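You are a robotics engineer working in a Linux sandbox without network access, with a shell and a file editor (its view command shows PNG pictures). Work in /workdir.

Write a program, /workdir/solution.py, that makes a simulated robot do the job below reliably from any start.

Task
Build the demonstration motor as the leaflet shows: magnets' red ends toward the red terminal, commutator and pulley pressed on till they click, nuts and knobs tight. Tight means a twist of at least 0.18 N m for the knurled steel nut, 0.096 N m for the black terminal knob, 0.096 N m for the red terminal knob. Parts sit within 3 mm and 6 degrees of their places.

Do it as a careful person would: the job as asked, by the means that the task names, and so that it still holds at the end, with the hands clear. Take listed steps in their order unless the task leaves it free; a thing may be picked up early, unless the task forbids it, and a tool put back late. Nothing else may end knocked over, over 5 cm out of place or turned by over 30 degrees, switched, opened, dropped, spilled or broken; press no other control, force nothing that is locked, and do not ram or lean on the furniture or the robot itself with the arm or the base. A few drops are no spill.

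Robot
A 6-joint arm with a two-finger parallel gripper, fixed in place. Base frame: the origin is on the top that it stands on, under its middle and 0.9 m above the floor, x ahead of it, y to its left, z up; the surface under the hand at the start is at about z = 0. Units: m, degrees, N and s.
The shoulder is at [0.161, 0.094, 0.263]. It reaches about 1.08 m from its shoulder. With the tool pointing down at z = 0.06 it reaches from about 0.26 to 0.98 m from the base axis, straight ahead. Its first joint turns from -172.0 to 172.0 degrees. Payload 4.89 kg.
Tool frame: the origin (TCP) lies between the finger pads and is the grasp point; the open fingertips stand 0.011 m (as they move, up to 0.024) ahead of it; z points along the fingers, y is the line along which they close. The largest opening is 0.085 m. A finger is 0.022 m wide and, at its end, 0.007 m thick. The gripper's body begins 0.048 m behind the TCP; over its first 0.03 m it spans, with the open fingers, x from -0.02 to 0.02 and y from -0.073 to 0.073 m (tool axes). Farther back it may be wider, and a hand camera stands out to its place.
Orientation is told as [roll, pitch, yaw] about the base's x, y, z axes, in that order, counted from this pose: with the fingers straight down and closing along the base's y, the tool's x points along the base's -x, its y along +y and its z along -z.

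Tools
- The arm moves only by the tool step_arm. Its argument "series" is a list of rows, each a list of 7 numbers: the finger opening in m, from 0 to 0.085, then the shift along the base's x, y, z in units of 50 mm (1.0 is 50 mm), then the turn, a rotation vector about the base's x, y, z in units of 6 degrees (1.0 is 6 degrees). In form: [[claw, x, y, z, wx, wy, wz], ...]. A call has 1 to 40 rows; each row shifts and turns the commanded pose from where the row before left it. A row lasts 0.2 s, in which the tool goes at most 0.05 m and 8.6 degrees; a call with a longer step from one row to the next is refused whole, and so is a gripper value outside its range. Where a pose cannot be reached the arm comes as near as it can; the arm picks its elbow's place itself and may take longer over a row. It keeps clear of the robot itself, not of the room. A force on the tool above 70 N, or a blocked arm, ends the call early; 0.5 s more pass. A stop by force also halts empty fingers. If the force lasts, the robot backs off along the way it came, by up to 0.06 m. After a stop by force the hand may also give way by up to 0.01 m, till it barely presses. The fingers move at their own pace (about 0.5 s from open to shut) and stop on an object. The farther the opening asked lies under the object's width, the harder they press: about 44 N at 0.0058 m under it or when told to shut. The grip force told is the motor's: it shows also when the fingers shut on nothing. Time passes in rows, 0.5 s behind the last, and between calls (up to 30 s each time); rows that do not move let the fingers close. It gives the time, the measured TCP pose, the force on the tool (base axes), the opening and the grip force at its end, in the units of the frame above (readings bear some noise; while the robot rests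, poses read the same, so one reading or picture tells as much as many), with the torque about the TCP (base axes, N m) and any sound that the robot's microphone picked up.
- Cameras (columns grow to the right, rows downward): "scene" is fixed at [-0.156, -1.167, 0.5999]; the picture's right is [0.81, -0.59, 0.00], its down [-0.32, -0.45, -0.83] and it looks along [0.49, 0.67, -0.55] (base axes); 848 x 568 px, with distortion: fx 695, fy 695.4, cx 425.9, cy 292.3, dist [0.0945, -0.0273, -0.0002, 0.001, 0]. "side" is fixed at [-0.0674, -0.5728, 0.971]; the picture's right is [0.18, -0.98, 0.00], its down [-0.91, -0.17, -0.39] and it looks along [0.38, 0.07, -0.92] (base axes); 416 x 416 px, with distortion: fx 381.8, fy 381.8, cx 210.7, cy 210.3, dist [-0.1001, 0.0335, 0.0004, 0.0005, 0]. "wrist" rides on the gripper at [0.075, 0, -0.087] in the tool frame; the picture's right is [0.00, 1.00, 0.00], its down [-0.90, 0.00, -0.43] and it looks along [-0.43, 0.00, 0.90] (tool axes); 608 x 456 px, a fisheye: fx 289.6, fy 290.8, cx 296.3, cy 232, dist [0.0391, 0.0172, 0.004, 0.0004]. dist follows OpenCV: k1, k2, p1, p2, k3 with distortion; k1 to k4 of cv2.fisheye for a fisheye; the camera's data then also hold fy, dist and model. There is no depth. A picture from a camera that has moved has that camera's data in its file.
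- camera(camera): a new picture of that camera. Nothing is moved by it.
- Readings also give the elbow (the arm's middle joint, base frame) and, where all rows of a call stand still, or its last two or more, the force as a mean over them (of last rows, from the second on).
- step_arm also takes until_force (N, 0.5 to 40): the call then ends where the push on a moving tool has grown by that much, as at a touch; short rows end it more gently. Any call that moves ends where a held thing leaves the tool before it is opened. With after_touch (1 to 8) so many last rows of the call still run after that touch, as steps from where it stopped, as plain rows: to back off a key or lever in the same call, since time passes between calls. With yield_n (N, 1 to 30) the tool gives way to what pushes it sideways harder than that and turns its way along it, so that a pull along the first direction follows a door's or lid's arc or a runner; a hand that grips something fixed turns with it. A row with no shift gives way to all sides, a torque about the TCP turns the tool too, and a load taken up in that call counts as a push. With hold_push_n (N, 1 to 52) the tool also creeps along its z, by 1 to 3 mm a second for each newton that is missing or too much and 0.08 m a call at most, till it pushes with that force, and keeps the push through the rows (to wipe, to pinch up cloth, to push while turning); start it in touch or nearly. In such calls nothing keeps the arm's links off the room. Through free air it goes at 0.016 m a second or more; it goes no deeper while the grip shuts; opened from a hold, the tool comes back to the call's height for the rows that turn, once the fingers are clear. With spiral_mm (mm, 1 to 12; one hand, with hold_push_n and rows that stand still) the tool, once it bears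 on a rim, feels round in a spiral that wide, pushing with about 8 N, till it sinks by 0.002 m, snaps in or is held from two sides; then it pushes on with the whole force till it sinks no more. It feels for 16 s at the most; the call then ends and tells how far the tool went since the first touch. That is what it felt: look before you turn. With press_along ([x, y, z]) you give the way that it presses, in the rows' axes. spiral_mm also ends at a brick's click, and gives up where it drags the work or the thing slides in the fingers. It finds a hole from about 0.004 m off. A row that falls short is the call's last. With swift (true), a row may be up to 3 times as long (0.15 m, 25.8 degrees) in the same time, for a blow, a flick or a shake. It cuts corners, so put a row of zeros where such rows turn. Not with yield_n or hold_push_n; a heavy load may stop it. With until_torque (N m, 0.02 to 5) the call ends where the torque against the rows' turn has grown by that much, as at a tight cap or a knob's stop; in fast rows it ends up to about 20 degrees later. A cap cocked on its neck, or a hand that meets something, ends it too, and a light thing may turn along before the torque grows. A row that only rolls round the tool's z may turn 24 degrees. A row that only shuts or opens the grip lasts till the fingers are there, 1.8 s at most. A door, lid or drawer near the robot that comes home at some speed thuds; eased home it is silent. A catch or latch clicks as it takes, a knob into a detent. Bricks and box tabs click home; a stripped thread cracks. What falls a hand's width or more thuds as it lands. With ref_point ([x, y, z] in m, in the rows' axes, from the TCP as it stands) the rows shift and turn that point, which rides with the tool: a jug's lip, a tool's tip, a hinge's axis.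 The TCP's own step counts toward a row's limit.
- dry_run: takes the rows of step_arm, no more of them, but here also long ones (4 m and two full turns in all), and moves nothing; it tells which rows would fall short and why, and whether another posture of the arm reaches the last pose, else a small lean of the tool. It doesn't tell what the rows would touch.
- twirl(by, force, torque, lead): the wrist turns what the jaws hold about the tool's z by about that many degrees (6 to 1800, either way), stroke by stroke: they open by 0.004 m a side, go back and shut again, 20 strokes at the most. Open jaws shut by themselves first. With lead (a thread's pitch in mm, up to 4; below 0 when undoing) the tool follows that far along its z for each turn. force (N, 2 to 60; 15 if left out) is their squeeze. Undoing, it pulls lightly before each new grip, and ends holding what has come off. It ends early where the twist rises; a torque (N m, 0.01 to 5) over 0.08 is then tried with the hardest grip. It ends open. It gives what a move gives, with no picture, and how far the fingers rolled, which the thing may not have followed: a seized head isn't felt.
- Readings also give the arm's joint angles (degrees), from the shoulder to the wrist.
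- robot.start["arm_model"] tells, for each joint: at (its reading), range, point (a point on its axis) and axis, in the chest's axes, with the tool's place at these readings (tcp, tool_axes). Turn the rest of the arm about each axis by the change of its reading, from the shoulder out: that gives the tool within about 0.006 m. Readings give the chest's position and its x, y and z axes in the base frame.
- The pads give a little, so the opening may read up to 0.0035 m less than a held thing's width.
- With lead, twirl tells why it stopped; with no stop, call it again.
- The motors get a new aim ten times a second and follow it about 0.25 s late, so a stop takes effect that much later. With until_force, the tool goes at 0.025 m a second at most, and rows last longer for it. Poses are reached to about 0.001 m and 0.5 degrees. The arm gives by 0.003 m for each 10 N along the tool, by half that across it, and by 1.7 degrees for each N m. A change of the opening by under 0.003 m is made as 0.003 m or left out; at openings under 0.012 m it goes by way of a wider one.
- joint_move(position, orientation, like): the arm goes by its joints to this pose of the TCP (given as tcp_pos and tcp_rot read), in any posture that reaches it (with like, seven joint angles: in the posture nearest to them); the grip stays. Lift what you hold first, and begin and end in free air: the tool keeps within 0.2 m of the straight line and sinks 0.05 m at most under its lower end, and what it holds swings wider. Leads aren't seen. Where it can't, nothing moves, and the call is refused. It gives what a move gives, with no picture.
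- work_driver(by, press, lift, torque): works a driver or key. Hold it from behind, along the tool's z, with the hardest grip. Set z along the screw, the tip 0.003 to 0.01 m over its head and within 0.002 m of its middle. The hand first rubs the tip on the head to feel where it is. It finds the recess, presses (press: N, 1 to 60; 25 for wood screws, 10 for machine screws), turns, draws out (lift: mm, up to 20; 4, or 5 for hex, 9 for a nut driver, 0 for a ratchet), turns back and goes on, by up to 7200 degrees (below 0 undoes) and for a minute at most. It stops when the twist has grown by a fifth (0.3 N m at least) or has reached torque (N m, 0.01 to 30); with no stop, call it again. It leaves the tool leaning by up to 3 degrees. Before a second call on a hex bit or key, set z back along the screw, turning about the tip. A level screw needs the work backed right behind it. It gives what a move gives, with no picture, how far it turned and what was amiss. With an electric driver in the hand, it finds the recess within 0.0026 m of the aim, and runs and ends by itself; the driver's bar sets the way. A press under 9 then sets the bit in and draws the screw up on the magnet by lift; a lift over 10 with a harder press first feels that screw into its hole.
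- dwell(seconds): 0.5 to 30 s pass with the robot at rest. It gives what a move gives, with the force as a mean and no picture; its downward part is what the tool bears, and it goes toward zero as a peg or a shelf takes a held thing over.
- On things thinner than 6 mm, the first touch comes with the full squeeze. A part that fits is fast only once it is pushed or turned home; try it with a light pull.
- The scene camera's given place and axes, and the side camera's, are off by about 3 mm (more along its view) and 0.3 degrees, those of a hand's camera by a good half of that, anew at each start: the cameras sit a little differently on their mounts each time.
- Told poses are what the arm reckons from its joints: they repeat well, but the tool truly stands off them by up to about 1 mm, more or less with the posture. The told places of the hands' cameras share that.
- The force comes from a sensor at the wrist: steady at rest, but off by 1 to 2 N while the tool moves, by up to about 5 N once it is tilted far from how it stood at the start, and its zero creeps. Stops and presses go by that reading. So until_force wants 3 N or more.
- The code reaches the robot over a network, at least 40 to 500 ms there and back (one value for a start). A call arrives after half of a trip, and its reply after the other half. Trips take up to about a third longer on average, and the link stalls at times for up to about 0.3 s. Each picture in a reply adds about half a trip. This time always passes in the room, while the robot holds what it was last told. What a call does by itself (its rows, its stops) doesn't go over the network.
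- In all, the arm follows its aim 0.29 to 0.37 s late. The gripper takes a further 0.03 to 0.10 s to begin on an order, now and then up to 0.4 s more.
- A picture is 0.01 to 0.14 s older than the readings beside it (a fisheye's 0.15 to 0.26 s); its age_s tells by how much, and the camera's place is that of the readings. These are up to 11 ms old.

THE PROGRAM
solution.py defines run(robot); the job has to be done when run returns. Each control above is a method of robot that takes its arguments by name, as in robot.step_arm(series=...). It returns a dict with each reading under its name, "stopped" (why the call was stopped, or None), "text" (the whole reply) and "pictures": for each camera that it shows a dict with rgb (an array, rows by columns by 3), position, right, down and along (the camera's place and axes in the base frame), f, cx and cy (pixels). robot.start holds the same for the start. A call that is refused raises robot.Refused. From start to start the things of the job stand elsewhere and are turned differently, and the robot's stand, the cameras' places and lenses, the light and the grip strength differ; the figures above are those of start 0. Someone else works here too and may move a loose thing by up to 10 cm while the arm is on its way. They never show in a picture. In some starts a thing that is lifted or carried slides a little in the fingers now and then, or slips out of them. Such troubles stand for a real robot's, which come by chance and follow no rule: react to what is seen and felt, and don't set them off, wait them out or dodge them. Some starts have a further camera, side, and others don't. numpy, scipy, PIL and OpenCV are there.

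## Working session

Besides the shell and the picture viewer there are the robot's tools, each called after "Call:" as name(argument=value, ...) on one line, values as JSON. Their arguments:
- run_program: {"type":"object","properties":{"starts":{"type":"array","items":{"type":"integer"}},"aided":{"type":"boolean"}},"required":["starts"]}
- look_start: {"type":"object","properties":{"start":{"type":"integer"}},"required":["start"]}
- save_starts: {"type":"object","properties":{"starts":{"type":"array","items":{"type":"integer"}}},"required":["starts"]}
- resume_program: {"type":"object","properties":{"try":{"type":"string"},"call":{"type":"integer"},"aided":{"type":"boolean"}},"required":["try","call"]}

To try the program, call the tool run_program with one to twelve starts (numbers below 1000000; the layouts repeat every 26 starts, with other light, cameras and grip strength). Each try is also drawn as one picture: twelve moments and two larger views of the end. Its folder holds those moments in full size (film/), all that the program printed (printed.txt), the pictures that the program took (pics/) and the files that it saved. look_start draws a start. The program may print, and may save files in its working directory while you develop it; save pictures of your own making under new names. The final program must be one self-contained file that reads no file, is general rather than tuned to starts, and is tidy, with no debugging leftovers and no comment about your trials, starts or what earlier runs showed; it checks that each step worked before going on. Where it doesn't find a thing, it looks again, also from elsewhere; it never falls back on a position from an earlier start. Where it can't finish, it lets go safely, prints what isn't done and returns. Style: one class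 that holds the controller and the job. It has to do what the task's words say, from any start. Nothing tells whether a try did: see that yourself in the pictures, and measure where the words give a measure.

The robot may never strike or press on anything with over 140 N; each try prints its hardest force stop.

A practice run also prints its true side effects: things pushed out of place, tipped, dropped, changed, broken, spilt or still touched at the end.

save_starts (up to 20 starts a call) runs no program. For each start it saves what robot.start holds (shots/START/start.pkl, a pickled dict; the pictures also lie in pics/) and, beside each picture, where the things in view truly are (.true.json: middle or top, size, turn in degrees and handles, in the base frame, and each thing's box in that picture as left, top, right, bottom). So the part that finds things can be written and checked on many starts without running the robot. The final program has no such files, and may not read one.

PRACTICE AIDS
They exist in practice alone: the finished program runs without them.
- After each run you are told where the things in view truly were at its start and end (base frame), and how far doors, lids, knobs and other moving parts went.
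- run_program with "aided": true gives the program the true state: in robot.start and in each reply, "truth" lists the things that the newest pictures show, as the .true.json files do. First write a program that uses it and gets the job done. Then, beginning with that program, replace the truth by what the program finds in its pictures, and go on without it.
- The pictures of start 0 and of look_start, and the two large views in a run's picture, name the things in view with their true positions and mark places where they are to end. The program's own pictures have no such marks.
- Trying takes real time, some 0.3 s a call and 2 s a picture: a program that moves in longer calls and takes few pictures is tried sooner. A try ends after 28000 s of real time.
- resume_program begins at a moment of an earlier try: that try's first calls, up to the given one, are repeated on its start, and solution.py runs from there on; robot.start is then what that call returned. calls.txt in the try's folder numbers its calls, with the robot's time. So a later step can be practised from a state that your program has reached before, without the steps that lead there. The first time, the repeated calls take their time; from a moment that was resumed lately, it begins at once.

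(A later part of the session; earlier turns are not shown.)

```bash
cd /workdir/dev; cat p4_arm.py; cat p4b_find.py
```

```text
# ---------------------------------------------------------------- the arm

def thinned(points, cell):
    return points[np.unique(np.floor(points / cell).astype(int), axis=0, return_index=True)[1]]


@lru_cache(maxsize=None)
def hand_probes(opening_mm):
    """Points on the fingers and, fewer, on the rest of the hand."""
    shape = hand_shape(opening_mm)
    points = np.vstack([shape.edges["point"], shape.faces["point"]])
    fingers = points[:, 2] > -0.04
    return thinned(points[fingers], 4 * MM), thinned(points[~fingers], 11 * MM)


class Posture:
    """The arm with its elbow up, for one tool pose or many. Its leeway, roughly in m, is negative past a limit."""

    SHOULDER = np.array([0.06, 0.0, 0.263])
    UPPER, FORE, SIDE, LINK, TOOL = 0.425, 0.392, 0.134, 0.1, 0.242
    MAST = np.array([-0.1, -0.18])
    MAST_GAPS = np.array([0.117, 0.1, 0.086, 0.088, 0.104, 0.09, 0.15])

    def __init__(self, tool):
        x, z = tool[..., :3, 0], tool[..., :3, 2]
        wrist = tool[..., :3, 3] - self.TOOL * z - self.SHOULDER
        radius = np.maximum(norm(wrist[..., :2]), self.SIDE)
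        swing = np.arctan2(wrist[..., 1], wrist[..., 0]) - np.arcsin(self.SIDE / radius)
        ahead = np.stack([np.cos(swing), np.sin(swing), 0 * swing], -1)
        left = np.cross(UP, ahead)
        link = unit(np.cross(z, left))
        end = wrist - self.LINK * link - self.SIDE * left
        span = norm(end)
        cosine = (span ** 2 + self.UPPER ** 2 - self.FORE ** 2) / (2 * span * self.UPPER)
        lift = np.arctan2(dot(end, ahead), end[..., 2]) - np.arccos(np.clip(cosine, -1, 1))
        elbow = self.UPPER * (np.sin(lift)[..., None] * ahead + np.cos(lift)[..., None] * UP)
        self.swing = np.degrees(swing)
        self.roll = np.degrees(np.arctan2(dot(np.cross(x, link), z), -dot(x, link)))
        forearm = [end + k * (elbow - end) for k in np.linspace(0, 1, 6)]
        gaps = norm((np.stack(forearm + [elbow + self.SIDE * left], -2) + self.SHOULDER)[..., :2] - self.MAST)
        self.leeway = np.min([self.UPPER + self.FORE - 0.003 - span, span - 0.17, radius - 0.23, (gaps - self.MAST_GAPS).min(-1),
                              0.002 * (170 - np.abs(self.roll)), 0.2 * (0.9 - np.abs(dot(z, left)))], 0)
        self.links = np.stack(forearm[:3] + [end + k * left for k in (0.07, self.SIDE)]
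                              + [wrist - self.LINK * link / 2], -2) + self.SHOULDER


def lean_of(tools):
    return np.degrees(np.arccos(np.clip(-tools[..., 2, 2], -1, 1)))


def polar(tool):
    """A tool pose as bearing, radius and height about the arm's column, and as heading and lean against that bearing."""
    offset = tool[:3, 3] - Posture.SHOULDER * [1, 1, 0]
    bearing = np.degrees(np.arctan2(offset[1], offset[0]))
    local = flat(yaw=-bearing) @ tool
    return np.r_[bearing, norm(offset[:2]), offset[2], yaw_of(inverse(tipped(-local[:3, 2])) @ local @ HAND_DOWN), -local[:2, 2]]


def from_polar(bearing, radius, height, heading, *lean):
    tip = tipped(np.r_[lean, np.sqrt(1 - dot(lean, lean))])
    return flat(*Posture.SHOULDER[:2], height, bearing) @ flat(radius) @ tip @ flat(yaw=heading) @ HAND_DOWN


def arc(start, goal, detour=()):
    """Tool poses, a row apart, that swing from start to goal, by way of any (share of the way, radius, height)."""
    first, last = polar(start), polar(goal)
    unwound = first[3] - np.diff(Posture(np.array([start, goal])).roll)[0]
    last[3] = unwound + wrapped(last[3] - unwound)
    stations = [first] + [first + share * (last - first) for share, _, _ in detour] + [last]
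    for station, (_, radius, height) in zip(stations[1:], detour):
        station[1:3] = radius, height
    poses = [start]
    for a, b in zip(stations, stations[1:]):
        way = b - a
        length = norm(np.r_[np.radians(way[0]) * max(a[1], b[1]), way[1:3]])
        count = int(max(length / 0.04, np.hypot(way[0] + way[3], 75 * norm(way[4:])) / 8)) + 1
        poses += [from_polar(*(a + way * (k + 1) / count)) for k in range(count)]
    return np.array(poses)


# ---------------------------------------------------------------- free space

class Terrain:
    """The height of the things on the bench over a square round a point."""

    MARGINS = (1.5 * MM, 4 * MM, 8 * MM, 14 * MM)

    def __init__(self, things, centre, half=0.3, cell=MM):
        self.cell, self.corner, self.size = cell, np.asarray(centre[:2]) - half, int(2 * half / cell)
        self.heights = np.zeros((self.size, self.size), np.float32)
        self.grown = {}
        for thing in things:
            for corners, hull in zip(thing.shape.corners, thing.shape.hulls):
                self.add(apply(thing.pose, corners), hull @ inverse(thing.pose))

    def add(self, corners, hull):
        cells = (corners[:, :2] - self.corner) / self.cell
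        low, high = (np.clip(bound, 0, self.size).astype(int) for bound in (cells.min(0), cells.max(0) + 2))
        if (high <= low).any():
            return
        x, y = (self.corner[k] + self.cell * np.arange(low[k], high[k]) for k in (0, 1))
        top, bottom = np.full((len(x), len(y)), 1.0), np.full((len(x), len(y)), -1.0)
        for a, b, c, d in hull:
            level = -(a * x[:, None] + b * y + d - 0.4 * self.cell * np.hypot(a, b)) / (c if abs(c) > 1e-6 else 1e-6)
            top, bottom = (np.minimum(top, level), bottom) if c > -1e-6 else (top, np.maximum(bottom, level))
        patch = self.heights[low[0]:high[0], low[1]:high[1]]
        np.maximum(patch, np.where(top >= bottom, top, 0), out=patch, casting="unsafe")

    def under(self, points, margin=0.0):
        """The greatest height within margin of each point; for a negative margin, the least."""
        reach = int(round(margin / self.cell))
        if reach not in self.grown:
            disc = cv2.getStructuringElement(cv2.MORPH_ELLIPSE, (2 * abs(reach) + 1,) * 2)
            self.grown[reach] = (cv2.dilate if reach > 0 else cv2.erode)(self.heights, disc)
        cells = np.clip((points[..., :2] - self.corner) / self.cell + 0.5, 0, self.size - 1).astype(int)
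        return self.grown[reach][cells[..., 0], cells[..., 1]]

    def headroom(self, poses, points, margin):
        """For each pose, how far the lowest of the points that ride on it stays above the terrain."""
        placed = points @ poses[:, :3, :3].transpose(0, 2, 1) + poses[:, None, :3, 3]
        return (placed[..., 2] - self.under(placed, margin)).min(1)

    def clears(self, posture):
        """Whether the arm's wrist and forearm stay off the terrain."""
        return (posture.links[..., 2] - self.under(posture.links, 0.06)).min(-1) > 0.06

    def room(self, tools, openings, best=3):
        """For each tool pose: 0 where the hand would touch something, up to best where it has ample room."""
        grade = np.zeros(len(tools), int)
        alive = np.arange(len(tools))
        for level in range(best):
            for which, above in enumerate((1.5 * MM, 3 * MM)):
                for opening in openings:
                    probes = hand_probes(round(opening / MM))[which]
                    alive = alive[self.headroom(tools[alive], probes, self.MARGINS[level + which]) > above]
            grade[alive] += 1
        return grade


Grasps = namedtuple("Grasps", "tool width family cost")


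@lru_cache(maxsize=None)
def grasps_of(kind):
    """Ways to hold a part, as tool poses in its own frame. Those of one family differ only by the part's roundness."""
    rows = []
    for number, (width, point, line) in enumerate(kind.pinches):
        hand = hand_shape(round(width / MM) + 4)
        spins = [flat(yaw=yaw) for yaw in (range(0, 360, 10) if kind.round else [0])]
        for y, pitch, bite in product([ALONG_Y] if line is None else [line, -line], np.arange(0, 360, 7.5), (3, 5, 7, 11)):
            z = frame(turn=y * pitch)[:3, :3] @ (ALONG_X if abs(y[2]) > 0.5 else -UP)
            if kind.round and line is not None and pitch:
                continue
            tool = np.eye(4)
            tool[:3] = np.c_[np.cross(y, z), y, z, point + z * (bite * MM - tip_reach(width))]
            if hand.distance(apply(inverse(tool), kind.shape.probes)).min() > MM:
                family = len(rows)
                rows += [(spin @ tool, width, family, 0.7 * number + 8 / bite) for spin in spins]
    return Grasps(*map(np.array, zip(*rows)))


# ---------------------------------------------------------------- finding things

class Sweep:
    """The shades that some pictures show at the points of a box over the bench."""

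    def __init__(self, views, pose, low, high, cell, heights):
        self.cell, self.yaw = cell, yaw_of(pose)
        grid = np.meshgrid(*(np.arange(a, b, cell) for a, b in zip(low, high)), heights, indexing="ij")
        self.points = apply(pose, np.stack(grid, -1))
        self.shades = []
        for view in views:
            pixels = view.pixel(view.project(self.points))
            weight = view.clear[pixels] * np.clip(0.25 / norm(self.points - view.eye), 0.5, 1) ** 2
            self.shades.append((np.flatnonzero(weight), weight[weight > 0], view.shade[pixels][weight > 0]))

    def evidence(self, paints):
        """For each point, how well the pictures agree that it has one of these paints (-1 to 1)."""
        table = paint_table()[paints].max(0)
        total, weights = np.zeros((2, self.points.size // 3), np.float32)
        for seen, weight, shade in self.shades:
            total[seen] += weight * table[shade]
            weights[seen] += weight
        return (total / (weights + 0.3)).reshape(self.points.shape[:3])

    def inside(self, thing, margin):
        near = norm(self.points - thing.middle) < thing.shape.radius + margin
        near[near] = thing.depth_of(self.points[near]) > -margin
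        return near

    def blobs(self, kind, free):
        """For each point, how likely the heart of a thing of this kind lies there (0 to 2)."""
        evidence = self.evidence(kind.paints) + 1
        centre, round_it = (cv2.GaussianBlur(layer, (0, 0), k * kind.girth / self.cell).reshape(evidence.shape)
                            for k, layer in ((0.8, evidence * free), (3, evidence)))
        return centre - 0.8 * round_it

    def footprints(self, kind, free, count):
        """The poses at which a large thing's outline fits best round a patch of its paint."""
        evidence = np.where(free, self.evidence(kind.paints), 0)[..., 0].clip(0, 1).astype(np.float32)
        half = (kind.shape.high - kind.shape.low)[:2] / 2
        reach = int((norm(half) + 0.02) / self.cell)
        offsets = np.moveaxis(np.mgrid[-reach:reach + 1, -reach:reach + 1], 0, -1) * self.cell
        fits = []
        for yaw in range(0, 180, 2):
            outside = (np.abs(offsets @ flat(yaw=yaw)[:2, :2]) - half).max(-1)
            stencil = np.clip(-outside / self.cell, -0.5, 0.5) * (outside < 0.02)
            fits.append(cv2.filter2D(evidence, -1, stencil / stencil[stencil > 0].sum(), borderType=cv2.BORDER_CONSTANT))
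        fit, yaws, points = np.max(fits, 0), 2 * np.argmax(fits, 0), self.points[:, :, 0]
        poses = []
        while len(poses) < count and fit.max() > 0.12:
            best = np.unravel_index(fit.argmax(), fit.shape)
            poses.append(flat(*points[best][:2], 0, yaws[best] + self.yaw))
            fit[norm(points - points[best]) < half.min()] = 0
        return poses


def rough_scores(shape, poses, views):
    """A quick measure, for many poses at once, of how much of the pictures a shape accounts for."""
    turns, places = poses[:, :3, :3].transpose(0, 2, 1), poses[:, None, :3, 3]
    faces, edges = shape.few_faces, shape.few_edges
    scores = np.zeros(len(poses))
    for view in views:
        eye = (view.eye - places) @ poses[:, :3, :3]
        area = np.maximum(dot(unit(eye - faces["point"]), faces["area"]), 0)
        pixels = view.pixel(view.project(faces["point"] @ turns + places))
        paint = paint_table()[faces["paint"], view.shade[pixels]] * view.clear[pixels]
        scores += 4 * (area * paint).sum(1) / norm(faces["area"]).sum()
        left, right = (eye[:, 0] @ edges[side].T > dot(edges["point"], edges[side]) for side in ("left", "right"))
        which, edge = np.nonzero(left != right)
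        spots, ends = (view.project((points[edge, None] @ turns[which] + places[which])[:, 0])
                       for points in (edges["point"], edges["point"] + edges["run"]))
        plain = view.edges_at(spots, unit(ends - spots)[:, ::-1] * [1, -1])
        scores += np.bincount(which, plain, len(poses)) / (np.bincount(which, minlength=len(poses)) + 1)
    return scores / len(views)


@lru_cache(maxsize=None)
def attitudes(kind):
    """Orientations of every sort, each with the kind's heart at the origin."""
    spins = [flat(yaw=yaw) for yaw in ([0] if kind.round else range(0, 360, 24))]
    return np.array([tipped(axis) @ spin for axis in sphere(100) for spin in spins]) @ frame(-kind.heart)


def resting(kind, rests, place, floor):
    """Poses of a part in these rests on the floor, turned every way, with its heart over a place."""
    levels = {floor.under(place, margin).round(3) for margin in (-0.012, 0, kind.shape.radius / 2)}
    poses = [flat(*place[:2], level, yaw) @ shifted(rest, -apply(rest, kind.heart) * [1, 1, 0])
             for rest in rests for level in levels if level < place[2] + 0.02
             for yaw in range(0, 360, 360 if kind.round and abs(rest[2, 2]) > 0.99 else 10)]
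    return np.reshape(poses, (-1, 4, 4))


def rough_poses(kind, poses, views, spread, count):
    """From the best of these poses, a few that account better for the pictures, found by ever smaller random steps."""
    dice = np.random.default_rng(0)
    order, chosen = np.argsort(-rough_scores(kind.shape, poses, views)), []
    for pose in poses[order[:200]]:
        if len(chosen) < count and all(kind.angle_between(pose, other) > 30 or abs((pose - other)[2] @ [*kind.heart, 1]) > 4 * MM for other in chosen):
            chosen.append(pose)
    best, tries = np.array(chosen), 40
    spread = np.r_[np.multiply(spread[:3], max(MM, kind.shape.radius / 20)), np.radians(spread[3:])]
    for size in (1, 1, 0.7, 0.5, 0.35, 0.25, 0.15):
        steps = dice.normal(size=(len(best), tries, 6)) * size * spread
        steps[:, 0] = 0
        poses = np.repeat(best @ frame(kind.heart), tries, 0)
        poses[:, :3, :3] = Rotation.from_rotvec(steps[..., 3:].reshape(-1, 3)).as_matrix() @ poses[:, :3, :3]
        poses[:, :3, 3] += steps[..., :3].reshape(-1, 3)
        poses = poses @ frame(-kind.heart)
        winners = rough_scores(kind.shape, poses, views).reshape(-1, tries).argmax(1)
        best = poses[np.arange(len(best)) * tries + winners]
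    return list(best)


def table_colour(views, centre, radius):
    """The commonest colour that these pictures of one camera show on the bench round a point."""
    points = np.mgrid[-radius:radius:60j, -radius:radius:60j, 0:1].reshape(3, -1).T + centre * [1, 1, 0]
    colours = np.vstack([view.smooth[view.pixel(view.project(points))][view.sees(points)] for view in views])
    offness = tones(colours) - tones(TABLE_COLOUR)
    likely = (norm(offness[:, 1:]) < 0.25) & (np.abs(offness[:, 0]) < 0.7)
    if likely.sum() < 50:
        return TABLE_COLOUR
    colours, offness = colours[likely], offness[likely]
    some = offness[::1 + len(offness) // 400, 1:]
    alike = norm(some[:, None] - offness[:, 1:]) < 0.025
    bare = alike[(alike.sum(1) * np.exp(-(norm(some) / 0.2) ** 2)).argmax()]
    return np.median(colours[bare & (offness[:, 0] >= np.median(offness[bare, 0]))], 0)


def clearest(views, thing, others, count):
    """Sightings of a thing in the pictures that show most of it."""
    points = apply(thing.pose, thing.shape.few_faces["point"][:60])
    near = sorted(views, key=lambda view: -(view.sees(points) / norm(points - view.eye)).sum())[:count + 3]
    sightings = [Sighting(thing, view, others) for view in near]
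    shown = [s.open_to_view(points)[0].sum() / norm(s.view.eye - thing.middle) for s in sightings]
    return [sightings[k] for k in np.argsort(shown)[::-1][:count] if shown[k] > 0]


def merit(sightings, pose):
    """From about 0.2 for a chance likeness to 1 for a thing that the pictures show just so."""
    edges, paint = likeness(sightings, pose)
    return 0.65 * edges + 0.35 * paint


def support(sightings, pose):
    """How much of the pictures a pose explains, to choose between poses that look nearly the same."""
    length, borne_out, _, painted = sum((s.match(pose) for s in sightings), np.zeros(4))
    return borne_out - 0.35 * length + 0.2 * painted


Guess = namedtuple("Guess", "score thing")
DEBUG = []


class Bench:
    """What is known to be where."""

    LOW, HIGH = np.array([-0.42, -0.38]), np.array([0.5, 0.42])
    DOUBTFUL, SURE = 0.45, 0.68

    def __init__(self):
        self.base = None
        self.fixtures = [Thing(PEDESTAL, np.eye(4))]
        self.loose, self.built = [], []

    def things(self, but=None):
        return [thing for thing in [self.base, *self.fixtures, *self.built, *self.loose] if thing not in (None, but)]

    def missing(self, kind):
        return kind.count - sum(thing.kind is kind for thing in self.things())

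    def move_base(self, pose):
        for thing in self.built:
            thing.pose = pose @ inverse(self.base.pose) @ thing.pose
        self.base.pose = pose

    def find_large(self, kinds, views, sweep, free, tries):
        """The large thing of one of these kinds whose outline the pictures bear out best, or None."""
        best = 0, None
        for footprint in sweep.footprints(kinds[0], free, tries):
            for kind, yaw in product(kinds, (0, 180)):
                thing = Thing(kind, footprint @ flat(yaw=yaw) @ frame(-kind.shape.middle * [1, 1, 0]))
                sightings = clearest(views, thing, self.things(), 4)
                for slide in (0, -0.02, 0.02) if kind is LEAFLET else (0,):
                    pose = fit_edges(sightings, thing.pose @ flat(slide), (6, 6, 0, 0, 0, 2), (6, 4, 3, 2))
                    length, borne_out, _, _ = sum((s.match(pose) for s in sightings), np.zeros(4))
                    if borne_out - 0.2 * length > best[0]:
                        best = borne_out - 0.2 * length, Thing(kind, pose)
        return best[1]

    def find_fixtures(self, views):
        for kinds, height, tries in (((PLAIN_TRAY, FITTED_TRAY), 9 * MM, 1), ((RACK,), 18 * MM, 1), ((LEAFLET,), 0, 3)):
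            sweep = Sweep(views, self.base.pose, (-0.9, -0.35), (0.55, 0.5), 5 * MM, [height])
            for _ in range(sum(self.missing(kind) for kind in kinds)):
                free = Terrain(self.things(), self.base.middle, 1.0, 4 * MM).under(sweep.points, 0.01) == 0
                found = self.find_large([kind for kind in kinds if self.missing(kind)], views, sweep, free, tries)
                self.fixtures += [found] if found else []

    def identify(self, kind, place, views, floor):
        """The best guess for a part of this kind near a place: upright, else in another rest, else any way round."""
        sightings = clearest(views, Thing(kind, frame(place - kind.heart)), self.things(), 4)
        best = Guess(0, None)
        for rests, count, favour in ((kind.rests[:1], 3, 0.05), (kind.rests[1:], 5, 0.02), (None, 5 if kind.round else 10, 0)):
            spread, centre = (3, 3, 0.2, 0, 0, 8) if rests else (3, 3, 3, 12, 12, 12), place
            for _ in range(2):
                if len(sightings) < 2 or best.score > self.SURE:
                    break
                poses = resting(kind, rests, centre, floor) if rests else frame(centre) @ attitudes(kind)
                if not len(poses):
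                    break
                poses = rough_poses(kind, poses, [s.view for s in sightings[:3]], spread, count)
                poses = [fit_edges(sightings, pose, spread, (4, 3, 2)) for pose in poses]
                rating = lambda pose: merit(sightings, pose) - self.unrest(kind, pose, floor) + favour
                pose = max(poses, key=rating)
                if rating(pose) < max(0.3, best.score - 0.15):
                    break
                pose = self.polish(kind, pose, sightings, spread)
                best = max(best, Guess(rating(pose), Thing(kind, pose)), key=lambda guess: guess.score)
                centre, before = apply(pose, kind.heart), centre
                if norm((centre - before)[:2]) < 5 * MM:
                    break
        return best

    @staticmethod
    def polish(kind, pose, sightings, spread):
        """Tries the poses that are easily taken for this one: turned over, or slid along the part's own axes."""
        slides = np.vstack([np.eye(3), -np.eye(3)]) * max(4 * MM, kind.shape.radius / 8)
        for changes in (kind.lookalikes, [np.eye(4), *map(frame, slides)]):
            poses = [pose @ change for change in changes if spread[2] > 1 or abs((pose @ change - pose)[2, 3]) < MM
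                     or change[:3, :3].trace() < 0]
            pose = max((fit_edges(sightings, pose, spread, (3, 2, 1.5)) for pose in poses), key=lambda p: support(sightings, p))
        return pose

    @staticmethod
    def unrest(kind, pose, floor):
        """A fine for a pose at which a part would float over the things under it, or sink into them."""
        floating, sunk = (floor.headroom(pose[None], kind.shape.probes, margin)[0] for margin in (0.006, -0.012))
        return 25 * max(floating - 2 * MM, -sunk - 2 * MM, 0)

    def find_parts(self, views, low, high, heights):
        """Looks for the missing parts in a box that is given in the base's frame."""
        sweep = Sweep(views, self.base.pose, np.maximum(low, self.LOW), np.minimum(high, self.HIGH), 4 * MM, heights)
        decor = [thing for thing in self.fixtures if thing.kind in (RACK, LEAFLET, PEDESTAL)]
        free = Terrain(decor, self.base.middle, 0.7, 4 * MM).under(sweep.points, 4 * MM) == 0
        for thing in self.things():
            free &= ~sweep.inside(thing, -3 * MM if thing.kind not in PARTS else 4 * MM)
        for kind in filter(self.missing, PARTS):
            rivals = [other for other in PARTS if other.paints == kind.paints and self.missing(other)]
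            floor = Terrain(self.things(), self.base.middle, 0.7, 2 * MM)
            alike = [thing for thing in self.loose if set(thing.kind.paints) & set(kind.paints)]
            explained = Terrain(alike, self.base.middle, 0.7, 4 * MM).under(sweep.points, 4 * MM) > 0
            blobs, guesses = sweep.blobs(kind, free & ~explained), []
            for _ in range(self.missing(kind) + 4):
                if blobs.max() < 0.15 or sum(guess.score > self.SURE for guess in guesses) >= self.missing(kind):
                    break
                place = sweep.points[np.unravel_index(blobs.argmax(), blobs.shape)]
                blobs[norm(sweep.points - place) < 3 * kind.girth] = 0
                guess = max((self.identify(rival, place, views, floor) for rival in rivals), key=lambda g: g.score)
                if guess.score > self.DOUBTFUL:
                    blobs[sweep.inside(guess.thing, 8 * MM)] = 0
                    guesses += [guess] * (guess.thing.kind is kind)
                DEBUG.append(guess)
            for score, thing in sorted(guesses, key=lambda g: -g.score):
                if self.missing(kind) and not self.overlaps(thing):
                    self.loose.append(thing)
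                    free &= ~sweep.inside(thing, 4 * MM)

    def overlaps(self, thing):
        points = apply(thing.pose, thing.shape.few_faces["point"])
        return any((other.depth_of(points) > -MM).mean() > 0.25 for other in self.loose + self.built)
```

```bash
cd /workdir/dev; cat p5_job.py; cat exp0.py
```

```text
# ---------------------------------------------------------------- the leaflet's steps

class Step:
    """One part going to its place, in the base's frame (mm).

    at: where its underside is when it is let go. rims: the heights at which it would be caught if it missed.
    on_shaft, pressed: it is threaded on the rotor's shaft, pushed till it clicks. swing: it goes in tipped back by this
    angle and is then stood up. tight: the height to which it is then screwed down, and the twist (N m) that it needs.
    """

    def __init__(self, name, kind, at, rims, yaw=0, on_shaft=False, pressed=False, swing=0, tight=None):
        self.name, self.kind, self.on_shaft, self.pressed, self.swing = name, kind, on_shaft, pressed, swing
        self.pose, self.rims = flat(*np.multiply(at, MM), yaw), np.multiply(rims, MM)
        self.end_height, self.twist = (tight[0] * MM, tight[1]) if tight else (self.pose[2, 3], 0)


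STEPS = [Step("bearing cup", CUP, (0, 0, 20), [26.2]),
         Step("first pole shoe", SHOE, (29, 0, 20), [26.2]),
         Step("second pole shoe", SHOE, (-29, 0, 20), [26.2], yaw=180),
         Step("first magnet", MAGNET, (74, 0, 38), [42.2]),
         Step("second magnet", MAGNET, (-74, 0, 38), [42.2]),
         Step("rotor", ROTOR, (0, 0, 24), [40]),
         Step("commutator", COMMUTATOR, (0, 0, 71.5), [142], on_shaft=True, pressed=True),
         Step("first brush holder", BRUSH, (*BRUSH_PLACES[0], 20), [30.2], yaw=BRUSH_ANGLE, swing=4),
         Step("second brush holder", BRUSH, (*BRUSH_PLACES[1], 20), [30.2], yaw=BRUSH_ANGLE + 180, swing=4),
         Step("first pillar", PILLAR, (0, 52, 20), [121.5]),
         Step("second pillar", PILLAR, (0, -52, 20), [121.5]),
         Step("bridge", BRIDGE, (0, 0, 98), [142, 121.5], on_shaft=True),
         Step("flanged bush", BUSH, (0, 0, 99), [142, 106], on_shaft=True),
         Step("first nut", NUT, (0, 52, 110.5), [121.5], tight=(106, 0.18)),
         Step("second nut", NUT, (0, -52, 110.5), [121.5], tight=(106, 0.18)),
         Step("pulley", PULLEY, (0, 0, 130), [142], on_shaft=True, pressed=True),
         Step("red knob", RED_KNOB, (96, -48, 34.2), [39.7], tight=(28, 0.096)),
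         Step("black knob", BLACK_KNOB, (-96, -48, 34.2), [39.7], tight=(28, 0.096))]

Plan = namedtuple("Plan", "cost pick gap goal drop drop_gap width")


class Setback(Exception):
    """Something went otherwise than planned, and the step has to be taken up again."""


# ---------------------------------------------------------------- the controller and the job

class MotorBuilder:
    ATTEMPTS = 10
    CAMERA = np.array([0.075, 0.0, -0.087])
    GAZE = np.array([-0.2, 0.0, 0.98])
    BACK_OFF, HOVER, CLEARANCE = 0.035, 0.012, 0.02
    GIVE = 0.0003
    UNSEEN = Shape([block(2400, 1400, 0, 120, ANY), block(2400, 500, 0, 280, ANY, at=(0, 430, 0))], step=200)
    SURVEY = [(-0.25, -0.17), (-0.05, -0.19), (0.15, -0.19), (0.33, -0.08), (0.3, 0.2), (0.11, 0.14), (-0.09, 0.14),
              (-0.28, 0.24), (-0.25, 0.03)]

    def __init__(self, robot):
        self.robot, self.reading = robot, robot.start
        self.opening = FULLY_OPEN
        self.bench = Bench()
        self.mount, self.table = np.zeros(6), None
        self.held = self.hold = self.outline = self.width = None
        self.lost, self.failed = [], []

    def say(self, text):
        print(f"{self.reading['time']:5.0f} s  {text}")

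    # ------------------------------------------------------------ moving

    @property
    def tool(self):
        pose = frame(self.reading["tcp_pos"])
        pose[:3, :3] = Rotation.from_euler("xyz", self.reading["tcp_rot"], degrees=True).as_matrix()
        return pose @ HAND_DOWN

    @property
    def force(self):
        return np.array(self.reading.get("mean force", self.reading["force"]))

    def rows(self, poses, pace=0.045):
        """Rows that lead the tool through these poses; a pose given twice makes it pause."""
        rows, last = [], self.tool
        for pose in poses:
            shift, turn = (pose - last)[:3, 3], turn_between(last, pose)
            count = int(max(norm(shift) / pace, norm(turn) / 8.3)) + 1
            rows += [[self.opening, *(shift / count / 0.05).tolist(), *(turn / count / 6).tolist()]] * count
            last = pose
        return rows

    def still(self, count):
        return [[self.opening, 0, 0, 0, 0, 0, 0]] * count

    def send(self, rows, **options):
        """Runs rows and returns whether something stopped them."""
        for first in range(0, len(rows), 40):
            self.reading = self.robot.step_arm(series=rows[first:first + 40], **options)
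            self.trace(options)  #dev
            if self.held:
                self.held.pose = self.tool @ inverse(self.hold)
                if "left the tool" in (self.reading["stopped"] or "") or self.reading["width"] < self.width - 3 * MM:
                    part, self.held = self.held, None
                    self.lost.append(part.middle)
                    raise Setback(f"the {part.kind.name} slipped out of the fingers")
            if self.reading["stopped"]:
                return True
        return False

    def move(self, *poses, pace=0.02):
        if self.send(self.rows(poses, pace) + self.still(1)):
            raise Setback("the hand was stopped on its way")

    def feel(self, *poses, force=5):
        """Moves gently till something is touched, and returns whether it was."""
        return self.send(self.rows(poses, 0.005), until_force=force)

    def set_fingers(self, opening):
        self.opening = float(np.clip(opening, 0, FULLY_OPEN))
        self.send(self.still(2))

    def overview(self):
        """The whole bench as a coarse terrain, nowhere lower than a part that hasn't been found."""
        terrain = Terrain(self.bench.things(), Posture.SHOULDER, 1.2, 4 * MM)
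        unseen = [kind.shape.high[2] + 0.01 for kind in PARTS if self.bench.missing(kind) > bool(self.held and self.held.kind is kind)]
        terrain.heights = terrain.heights.clip(max(unseen, default=0))
        return terrain

    def probes(self):
        """Points on the hand and on what it holds, in the tool frame."""
        points = list(hand_probes(round((self.width if self.held else self.opening) / MM)))
        return np.vstack(points + [apply(inverse(self.hold), self.held.shape.probes)] if self.held else points)

    def route(self, goal):
        """Poses that lead to the goal over everything on the bench and within the arm's reach."""
        start, terrain, probes = self.tool, self.overview(), self.probes()
        spared = min(0, Posture(start).leeway - 0.004)
        detours = [[(share, radius, height) for share in shares] for shares in ((0.5,), (0, 0.5), (0.5, 1), (0, 1))
                   for radius in (0.6, 0.75, 0.45, 0.83, 0.88) for height in (0.1, 0.25)]
        for detour in [[]] + detours:
            poses = arc(start, goal, detour)
            lack = (self.CLEARANCE - terrain.headroom(poses, probes, 0.02)).clip(0)
            along = np.r_[0, np.cumsum(norm(np.diff(poses[:, :3, 3], axis=0)))]
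            poses[:, 2, 3] += (lack - np.abs(along[:, None] - along)).max(1)
            posture = Posture(poses)
            if posture.leeway.min() < spared or np.abs(np.diff(posture.roll)).max() > 90 or not terrain.clears(posture).all():
                continue
            if posture.leeway.min() > 0.015 or self.reaches([*poses, goal]):
                return poses
        self.failed.append(goal)
        raise Setback("the arm has no way there")

    def reaches(self, poses):
        rows = self.rows([*poses[::1 + len(poses) // 15], poses[-1]], pace=1)
        rows = [[self.opening, *np.sum(part, 0)[1:].tolist()] for part in np.array_split(rows, min(len(rows), 40))]
        return not self.robot.dry_run(series=rows).get("would fall short")

    def travel(self, goal):
        poses = self.route(goal)
        rows = self.rows([poses[0], poses[0], *poses[1:], poses[-1], goal, goal], 0.045)
        rise, fall = (len(self.rows([pose], 0.02)) for pose in (poses[0], shifted(self.tool, (goal - poses[-1])[:3, 3])))
        rows = self.between(self.tool, poses[0], 0.02) + self.still(1) + self.along(poses) + self.still(1) + self.between(poses[-1], goal, 0.02)
        if self.send(rows + self.still(1)):
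            raise Setback("the hand was stopped on its way")
        if norm((self.tool - goal)[:3, 3]) > 4 * MM:
            self.failed.append(goal)
            raise Setback("the arm fell short")
import pickle
B0=flat(.2814,-.5247,0,-90.1)
def T0(k,*p): return Thing(k.shape,flat(*p),k)
PARTS=dict(cup=T0(CUP,.4185,-.5746,0),shoe1=T0(SHOE,.4508,-.4691,0,133.1),shoe2=T0(SHOE,.2673,-.2727,.009,-56),mag1=T0(MAGNET,.3433,-.3657,.009,118.5),mag2=T0(MAGNET,.4373,-.2610,.009,-151),
 rotor=T0(ROTOR,.4301,-.6240,0),comm=T0(COMMUTATOR,.3761,-.2343,0),br1=T0(BRUSH,.3241,-.6989,.009,90),br2=T0(BRUSH,.3783,-.6989,.009,90),p1=T0(PILLAR,.4313,-.7041,.009),p2=T0(PILLAR,.4312,-.7702,.009),
 bridge=T0(BRIDGE,.3160,-.7747,.018,-90.16),bush=T0(BUSH,.1041,-.5835,0),nut1=T0(NUT,.2884,-.8758,0),nut2=T0(NUT,.3624,-.885,0),pulley=T0(PULLEY,.0376,-.370,0),black=T0(BLACK_KNOB,.378,-.6238,0),red=T0(RED_KNOB,.49,-.79,0))
FURN=[Thing(BASE,B0),Thing(LEAFLET,B0@flat(0,.208)),Thing(LEAFLET,B0@flat(-.615,.21)),Thing(BOARDS[0],B0@flat(-.2117,.0343)),Thing(BOARDS[1],B0@flat(.2117,.035)),Thing(BOARDS[2],B0@flat(-.383,.029))]
P=PLATE*MM
GOALS=dict(cup=flat(0,0,P),shoe1=flat(.029,0,P),shoe2=flat(-.029,0,P,180),mag1=flat(.074,0,P+.018),mag2=flat(-.074,0,P+.018),rotor=flat(0,0,P+.004),comm=flat(0,0,P+.0515),
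 br1=flat(*BRUSH_PLACES[0]*MM,P,50),br2=flat(*BRUSH_PLACES[1]*MM,P,230),p1=flat(0,.052,P),p2=flat(0,-.052,P),bridge=flat(0,0,P+.078),bush=flat(0,0,P+.079),nut1=flat(0,.052,P+.086),nut2=flat(0,-.052,P+.086),pulley=flat(0,0,P+.110),red=flat(.096,-.048,P+.008),black=flat(-.096,-.048,P+.008))
np.set_printoptions(suppress=True)
class X:
    def __init__(s,robot,done=()):
        s.robot=robot; s.r=robot.start; s.cmd=s.meas(); s.w=min(.085,s.r['width']) if s.r['grasp_force']<5 else 0; s.pics={}
        for n in done: PARTS[n].pose=B0@GOALS[n]
    def meas(s):
        T=np.eye(4); T[:3,:3]=Rotation.from_euler('xyz',s.r['tcp_rot'],degrees=True).as_matrix(); T[:3,3]=s.r['tcp_pos']; return T@HAND_DOWN
    def say(s,tag,ref=None):
        r=s.r; m=s.meas(); known=('time','tcp_','force','torque','width','grasp_f','joint','elbow','chest','mean force')
        extra=[l for l in r['text'].split('\n') if not l.startswith(known)]
        p='' if ref is None else 'part %s'%(apply(inverse(B0),(m@inverse(ref))[:3,3])*1000).round(1)
        print(tag,'t%.0f'%r['time'],p,'F',r.get('mean force',r['force']),'w',r['width'],r['grasp_force'],*[e.replace('the force on the tool changed by as much as was asked; the commanded pose now lies on the row\'s line, as far along as the tool got','touch') for e in extra])
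    def rows(s,Ts,step=.045,turn=8):
        a=s.cmd; rows=[]
        for T in Ts:
            d=T[:3,3]-a[:3,3]; rv=turn_between(a,T); n=int(max(1,np.ceil(norm(d)/step),np.ceil(norm(rv)/turn))); rows+=[[s.w,*(d/n/.05),*(rv/n/6)]]*n; a=T
        s.cmd=a; return rows
    def still(s,n=1): return [[s.w,0,0,0,0,0,0]]*n
    def send(s,rows,**k):
        for i in range(0,len(rows),40):
            s.r=s.robot.step_arm(series=rows[i:i+40],**k)
            if s.r['stopped']: break
        s.aim=s.cmd; s.cmd=s.meas()
    def go(s,*Ts,step=.045,**k): s.send(s.rows(Ts,step),**k)
    def travel(s,T,h=0.22,step=.045):
        a=s.cmd.copy(); a[2,3]=max(h,a[2,3]); b=T.copy(); b[2,3]=max(h,b[2,3]); pa,pb=Posture(a),Posture(b)
        dy=(pb.swing-pa.swing)-(pb.roll-pa.roll); mids=[]
        for k in (1/3,2/3): m=turned(a,(0,0,dy*k),a[:3,3]); m[:3,3]=a[:3,3]+(b-a)[:3,3]*k; mids.append(m)
        s.send(s.rows([a],step)+s.rows([*mids,b,T]))
    def grip(s,w): s.w=w; s.send(s.still())
    def pic(s,n,cam='wrist'):
        s.pics[n]=dict(s.robot.camera(camera=cam)['pictures'][cam],tool=s.meas(),width=s.r['width']); pickle.dump(s.pics,open('pics.pkl','wb'))
    def plan(s,n):
        t=PARTS[n]; k=t.kind; g=grasps_of(k); oth=FURN+[v for m,v in PARTS.items() if m!=n]
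        i=np.flatnonzero((g.tool[:,2,2]<-.999)&(g.pinch==0)); w=g.width[i[0]]; tools=t.pose@g.tool[i]
        ra=Terrain(oth,t.middle).room(tools,(w,w+.012))*Posture(tools).possible
        if not ra.any():
            i=np.flatnonzero((g.tool[:,2,2]<-.9)&(g.pinch==0)); tools=t.pose@g.tool[i]; ra=Terrain(oth,t.middle).room(tools,(w,w+.012))*Posture(tools).possible
        ter=Terrain(oth,B0[:3,3]); goals=np.array([B0@GOALS[n]@flat(yaw=a) for a in (range(0,360,10) if k.round else (0,180) if k is BRIDGE else (0,))]); best=(-1e9,); memo={}
        for j,a,T in zip(i,ra,tools):
            if not a: continue
            pl=goals@g.tool[j]; rb=ter.room(pl,(w,w+.006))*Posture(pl).possible
            sc=np.where(rb>0,a+rb+g.bite[j]*300-lean_of(T)*.1-abs(Posture(T).roll-Posture(pl).roll)*.002-abs(Posture(pl).roll-Posture(pl).swing)*.001,-1e8); m=sc.argmax()
            if sc[m]>best[0]: best=(sc[m],T,pl[m],g.tool[j],w,(a,rb[m],g.bite[j],round(lean_of(T))))
        print('==',n,[float(v) for v in best[5]]); return best[1:5]
    def fetch(s,n,above):
        T,G,s.ref,s.wd=s.plan(n); ref0=s.ref; s.G=G; t=PARTS[n]; oth=FURN+[o for o in PARTS.values() if o is not t]
        for k in range(3):
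            s.w=s.wd+.012; s.travel(shifted(T,UP*(0.04)),h=.22 if k==0 else 0); v=s.view(n+'_pre'); p=fit_edges([Sighting(t,v,oth)],t.pose,(8,8,0,0,0,0 if t.kind.round else 4),(8,6,4,3,2,1.5)); s.pics[n+'_pre']['fit']=p; print('pre',((p-t.pose)[:2,3]*1000).round(1))
            T=p@inverse(t.pose)@T; t.pose=p; s.go(shifted(T,UP*.03),T,step=.02); s.grip(0); tool=s.meas(); v=s.view(n+'_grip'); sg=[Sighting(t,v,held=True)]
            t.pose=fit_edges(sg,t.pose,(2,2,0,0,0,0 if t.kind.round else 2),(5,4,3,2,1.5)); s.pics[n+'_grip']['fit']=t.pose; s.ref=inverse(t.pose)@tool
            s.outline=Outline(Sighting(t,v,oth,held=True),t.pose); print('grip',s.r['width'])
            s.G=G@inverse(ref0)@s.ref
            s.travel(shifted(s.G,UP*above),step=.02)
            if not s.r['stopped']: break
            s.say('LOST')
        s.align(n,above); s.say('hover',s.ref)
    def down(s,below=.004,force=5,**k):
        s.go(shifted(s.G,-UP*below),step=.005,until_force=force,**k); s.say('down',s.ref)
    def gap(s): return (s.meas()-s.G)[2,3]
    def spiral(s,push=10,mm=4): s.send(s.still(3),hold_push_n=push,spiral_mm=mm,press_along=[0,0,-1]); s.say('spiral',s.ref)
    def leave(s,n,up=.06):
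        s.grip(s.wd+.008); s.go(shifted(s.cmd,UP*up),step=.02); s.pic(n+'_done'); PARTS[n].pose=B0@GOALS[n]
    def view(s,n):
        s.send(s.still(1)); s.pic(n); v=View(s.pics[n],s.meas(),s.r['width']); v.mount(s.mount); v.balance(TABLE_COLOUR); return v
    mount=np.array([0.00095,-0.00043,0.00133,-0.0027,0.0045,-0.001])
    def calibrate(s):
        global B0
        s.w=.085; V=[]
        for x,y,z,yaw in [(0,-.03,.24,0),(0,.03,.17,0),(0,0,.17,-80),(0,0,.17,70)]:
            s.travel(B0@flat(x,y,z,90+yaw)@HAND_DOWN,h=0); V.append(s.view('cal%d'%len(V)))
        sg=[Sighting(FURN[0],v) for v in V]; s.mount=np.zeros(6)
        B0=FURN[0].pose=fit_edges(sg,B0,(5,5,0,0,0,2),(6,4,3,2,2,1.5),mount=s.mount); print('mount',list(s.mount.round(5)),B0[:2,3],yaw_of(B0))
    def align(s,n,above):
        global B0
        v=s.view(n+'_hand'); t=PARTS[n]; tool=s.meas(); t.pose=tool@inverse(s.ref); oth=[o for o in PARTS.values() if o is not t]
        B=fit_edges([Sighting(FURN[0],v,list(PARTS.values()))],B0,(2,2,0,0,0,1),(4,3,2,1.5))
        o=s.outline; p=t.pose; T=tool; sg=Sighting(Thing(o,p),v,oth+FURN,held=True)
        g=np.array([(a,b,c) for a in np.arange(-6,6.1,.5) for b in np.arange(0,10.1,.5) for c in (-8,-4,0,4,8)])
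        poses=np.array([T@frame((a*MM,0,b*MM),(0,c,0))@inverse(T)@p for a,b,c in g]); sc=sg.scan(p,poses)[:,1]; out=[]
        for c in [p]+list(poses[np.argsort(-sc)[:6]]):
            q=fit_edges([sg],c,(2,.5,2,.5,2,.5),(2.5,2,1.5,1),axes=T[:3,:3]); _,_,l,off,pl=sg.edges(q,2); out.append((l@(pl*np.exp(-(off/.6)**2))/l.sum()+.08*(c is p),q))
        print('sc %.2f %.2f'%(out[0][0],max(o[0] for o in out)),end=' '); p=max(out,key=lambda o:o[0])[1]; s.pics[n+'_hand']['fit']=p
        print('base moved',((B-B0)[:2,3]*1000).round(1),'in hand',(tool[:3,:3].T@(p@frame(t.shape.middle)-t.pose@frame(t.shape.middle))[:3,3]*1000).round(1),(tool[:3,:3].T@turn_between(t.pose,p)).round(1))
        goal=B@inverse(B0)@s.G@inverse(s.ref)
        for o in PARTS.values():
            if norm(o.pose[:2,3]-B0[:2,3])<.11: o.pose=B@inverse(B0)@o.pose
        B0=FURN[0].pose=B; s.ref=inverse(p)@tool; s.G=goal@s.ref
        s.go(shifted(s.G,UP*above),step=.01)
```

View /workdir/start0/pics/000_scene.png

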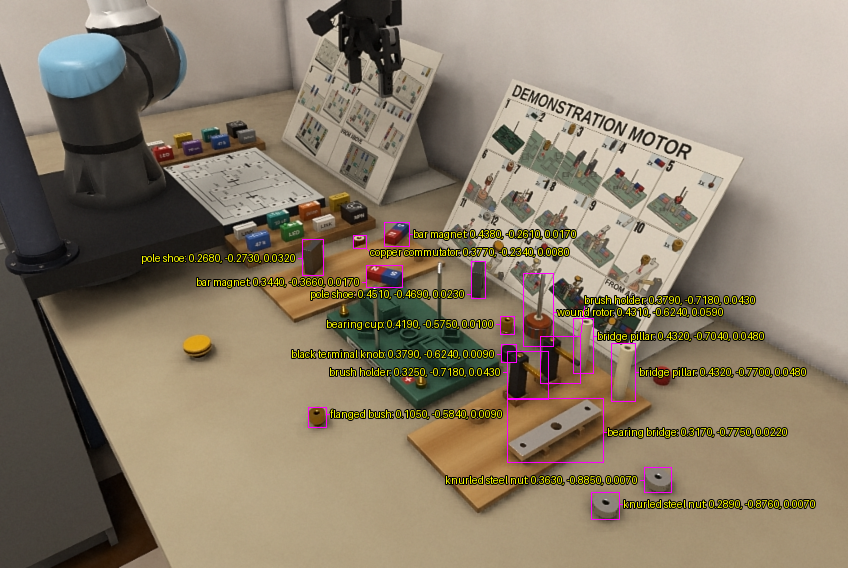

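```bash
cd /workdir/dev; cat lib.py data.py tb2.py tp.py; grep -n "def " tl.py; ls ../runs; cat e10.py
```

```text
import sys,time,pickle,os
for _f in ('hdr','p1_geom','p2_models','p3_vision','p4_arm','p4b_find'):
    if os.path.exists('/workdir/dev/%s.py'%_f): exec(compile(open('/workdir/dev/%s.py'%_f).read(),_f+'.py','exec'))
from tl import save,tile,plane,Cam,load
from lib import *
import json,glob
np.set_printoptions(precision=2,suppress=True,linewidth=200)
STARTS=(28,31,33,35,39,41,45,46,48,49,50)
NAMES={'bearing cup':CUP,'wound rotor':ROTOR,'pole shoe':SHOE,'bar magnet':MAGNET,'brush holder':BRUSH,'bridge pillar':PILLAR,'bearing bridge':BRIDGE,'flanged bush':BUSH,'copper commutator':COMMUTATOR,'knurled steel nut':NUT,'black terminal knob':BLACK_KNOB,'red terminal knob':RED_KNOB}
def truth(S):
    out={}
    for f in glob.glob('/workdir/shots/%d/pics/*.true.json'%(S%26)):
        for t in json.load(open(f))['things']:
            k=NAMES.get(t['name'])
            if k is None: continue
            T=flat(*t['centre'],t['yaw'])@frame(-k.shape.middle); th=Thing(k,T); th.tilt=t['tilt']; out[tuple(t['centre'])]=th
    return list(out.values())
def views(S):
    L=pickle.load(open('/workdir/runs/008_start%d/log.pkl'%S,'rb')); return L['B'],[View(d,d['tool']) for d in L['views']]
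def draw(things,v,size=None,pad=10,gam=.75):
    uv=[v.project(apply(t.pose,t.shape.edges['point'][t.shape.drawn_edges(apply(inverse(t.pose),v.eye))])) for t in things]; a=np.vstack(uv)
    if size: lo,hi=a.min(0)-pad,a.max(0)+pad; z=size/max(hi-lo); lo=(lo+hi)/2-size/z/2; dim=(size,size)
    else: lo=np.zeros(2); z=1.5; dim=tuple(int(k) for k in v.size*z)
    im=cv2.warpAffine((255*(v.picture['rgb']/255.)**gam).astype(np.uint8),np.array([[z,0,-lo[0]*z],[0,z,-lo[1]*z]]),dim,flags=cv2.INTER_CUBIC)
    for p in (a-lo)*z:
        if abs(p).max()<3000: cv2.circle(im,tuple(int(q*16) for q in p),10,(255,0,255),-1,cv2.LINE_AA,4)
    return im
from data import *
for S in range(26):
    st=pickle.load(open('/workdir/shots/%d/start.pkl'%S,'rb')); t0=time.time()
    T=np.eye(4); T[:3,:3]=Rotation.from_euler('xyz',st['tcp_rot'],degrees=True).as_matrix(); T[:3,3]=st['tcp_pos']; T=T@HAND_DOWN
    V=[View(p,T if n=='wrist' else None) for n,p in st['pictures'].items()]
    for v in V: v.balance(table_colour([v],np.zeros(3),1.0))
    sw=Sweep(V,np.eye(4),(-1.1,-1.1),(1.1,1.1),.006,[.02]); f=sw.footprints(BASE,True,3)
    th=truth(S); br=[t for t in th if t.kind is BRIDGE]
    print(S,list(st['pictures']),np.round(st['tcp_pos'],2),'sw %.0f'%Posture(T).swing,[(p[:2,3].round(3),round(yaw_of(p))) for p in f],(apply(inverse(f[0]),br[0].middle)*1000).round() if br and f else None,'%.1f'%(time.time()-t0))
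from tf import *
FK={k.name:k for k in (PLAIN_TRAY,FITTED_TRAY,RACK,LEAFLET)}
def bench(S):
    B,V=load_views(S); b=Bench(); b.base=Thing(BASE,B); b.fixtures+=[Thing(FK[n],p) for n,p in pickle.load(open('furn.pkl','rb'))[S]]; return b,V
def uptilt(t): return min(tilt_of(t.pose@f) for f in t.kind.flips)
if __name__=='__main__':
  for S in map(int,sys.argv[1:]):
    b,V=bench(S); t0=time.time(); DEBUG.clear(); b.find_parts(V,b.LOW,b.HIGH,[.008,.017,.026,.035,.046]); T=truth(S); line='%d %.0fs n%d '%(S,time.time()-t0,len(DEBUG)); sc={id(g.thing):g.score for g in DEBUG}; errs=[]
    for t in b.loose:
        m=min(T,key=lambda o:norm(o.middle-t.middle)); d=norm(m.middle-t.middle); line+='%s %.2f'%(t.kind.name[-4:],sc[id(t)])
        ok=m.kind is t.kind and d<.003 and abs(uptilt(t)-min(m.tilt,180-m.tilt))<6 and (m.tilt>3 or t.kind.angle_between(t.pose,m.pose)<6)
        if t.kind in (PULLEY,RED_KNOB) and d>.02: line+=' t%.0f'%uptilt(t)
        elif not ok: line+=' BAD(%s d%.0f t%.0f/%.0f a%.0f)'%(m.kind.name[-4:],d*1000,uptilt(t),m.tilt,t.kind.angle_between(t.pose,m.pose))
        line+=', '
    rej=[g for g in DEBUG if g.thing and g.thing not in b.loose and g.score>.4 and not b.overlaps(g.thing)]
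    print(line,'MISSING' if len(b.loose)<18 else '',[k.name for k in PARTS if b.missing(k)],'rej',[(g.thing.kind.name[-4:],round(float(g.score),2)) for g in rej])
    pickle.dump([(t.kind.name,t.pose) for t in b.loose],open('/tmp/loose%d.pkl'%S,'wb'))
4:    def __init__(s,d):
9:    def proj(s,P):
18:    def ray(s,uv):
23:    def hit(s,uv,z):
25:def load(f):
28:def tri(obs):
33:def plane(c,o,ex,ey,ur,vr,res,grid=0.01):
47:def save(im,f='/tmp/v.png'): Image.fromarray(im).save(f)
48:def tile(ims,n):
003_start7
004_start0
005_start1
005_start2
005_start3
005_start4
005_start5
005_start6
006_start0
007_start0
008_start27
008_start28
008_start31
008_start33
008_start35
008_start39
008_start41
008_start45
008_start46
008_start48
008_start49
008_start50
009_start0
010_start0
011_start0
012_start0
013_start0
014_start0
015_start0
016_start0
017_start0
018_start0
019_start0
020_start0
021_start0
022_start0
023_start0
import re
def run(robot):
    x=X(robot); x.w=.04; log=[]
    def pol(r,sw,z): 
        a=np.radians(sw); return flat(.06+np.sqrt(r*r-.134**2)*np.cos(a)-.134*np.sin(a),np.sqrt(r*r-.134**2)*np.sin(a)+.134*np.cos(a),z,sw)@HAND_DOWN
    x.travel(pol(.5,-90,.3))
    def probe(Ts,tag):
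        x.cmd=x.meas(); d=robot.dry_run(series=x.rows(Ts,step=9,turn=900)); t=d.get('would fall short')
        m=t and re.search(r'\(row (\d+): (.*?); short by ([\d.]+) m and ([\d.]+)',t)
        log.append((tag,Ts,t)); return (int(m[1]),float(m[3]),m[2][-12:]) if m else None
    for z in (.02,.1,.2,.3,.4):
        out=[]
        for r in (.3,.35,.4,.45,.5,.55,.6,.65,.7,.75,.8,.85):
            res=probe([pol(r,-90,.3 if r<.8 else z),pol(r,-90,z)]+[pol(r,s,z) for s in np.arange(-100,-150,-1.5)],('mast',r,z))
            out.append(None if res is None else res[2] if res[0]<3 else round(-100-1.5*(res[0]-3)+np.degrees(res[1]/r)))
        print(z,out)
    for sw in (-100,-80,-60,-40,-20,0,30,60,90):
        out=[]
        for z,yaw in ((.01,0),(.01,90),(.01,-90),(.01,170),(.1,0),(.2,0),(.3,0)):
            P=lambda r,z,sw=sw,yaw=yaw: pol(r,sw,z)@flat(yaw=yaw)
            res=probe([P(.5,.3,(sw-90)/2,yaw/2),P(.5,.3),P(.45,z)]+[P(r,z) for r in np.arange(.44,.19,-.01)],('body',sw,z,yaw))
            out.append(None if res is None else res[2] if res[0]<4 else round(.44-.01*(res[0]-4)+res[1],3))
        print(sw,out)
    pickle.dump(log,open('log.pkl','wb'))
```

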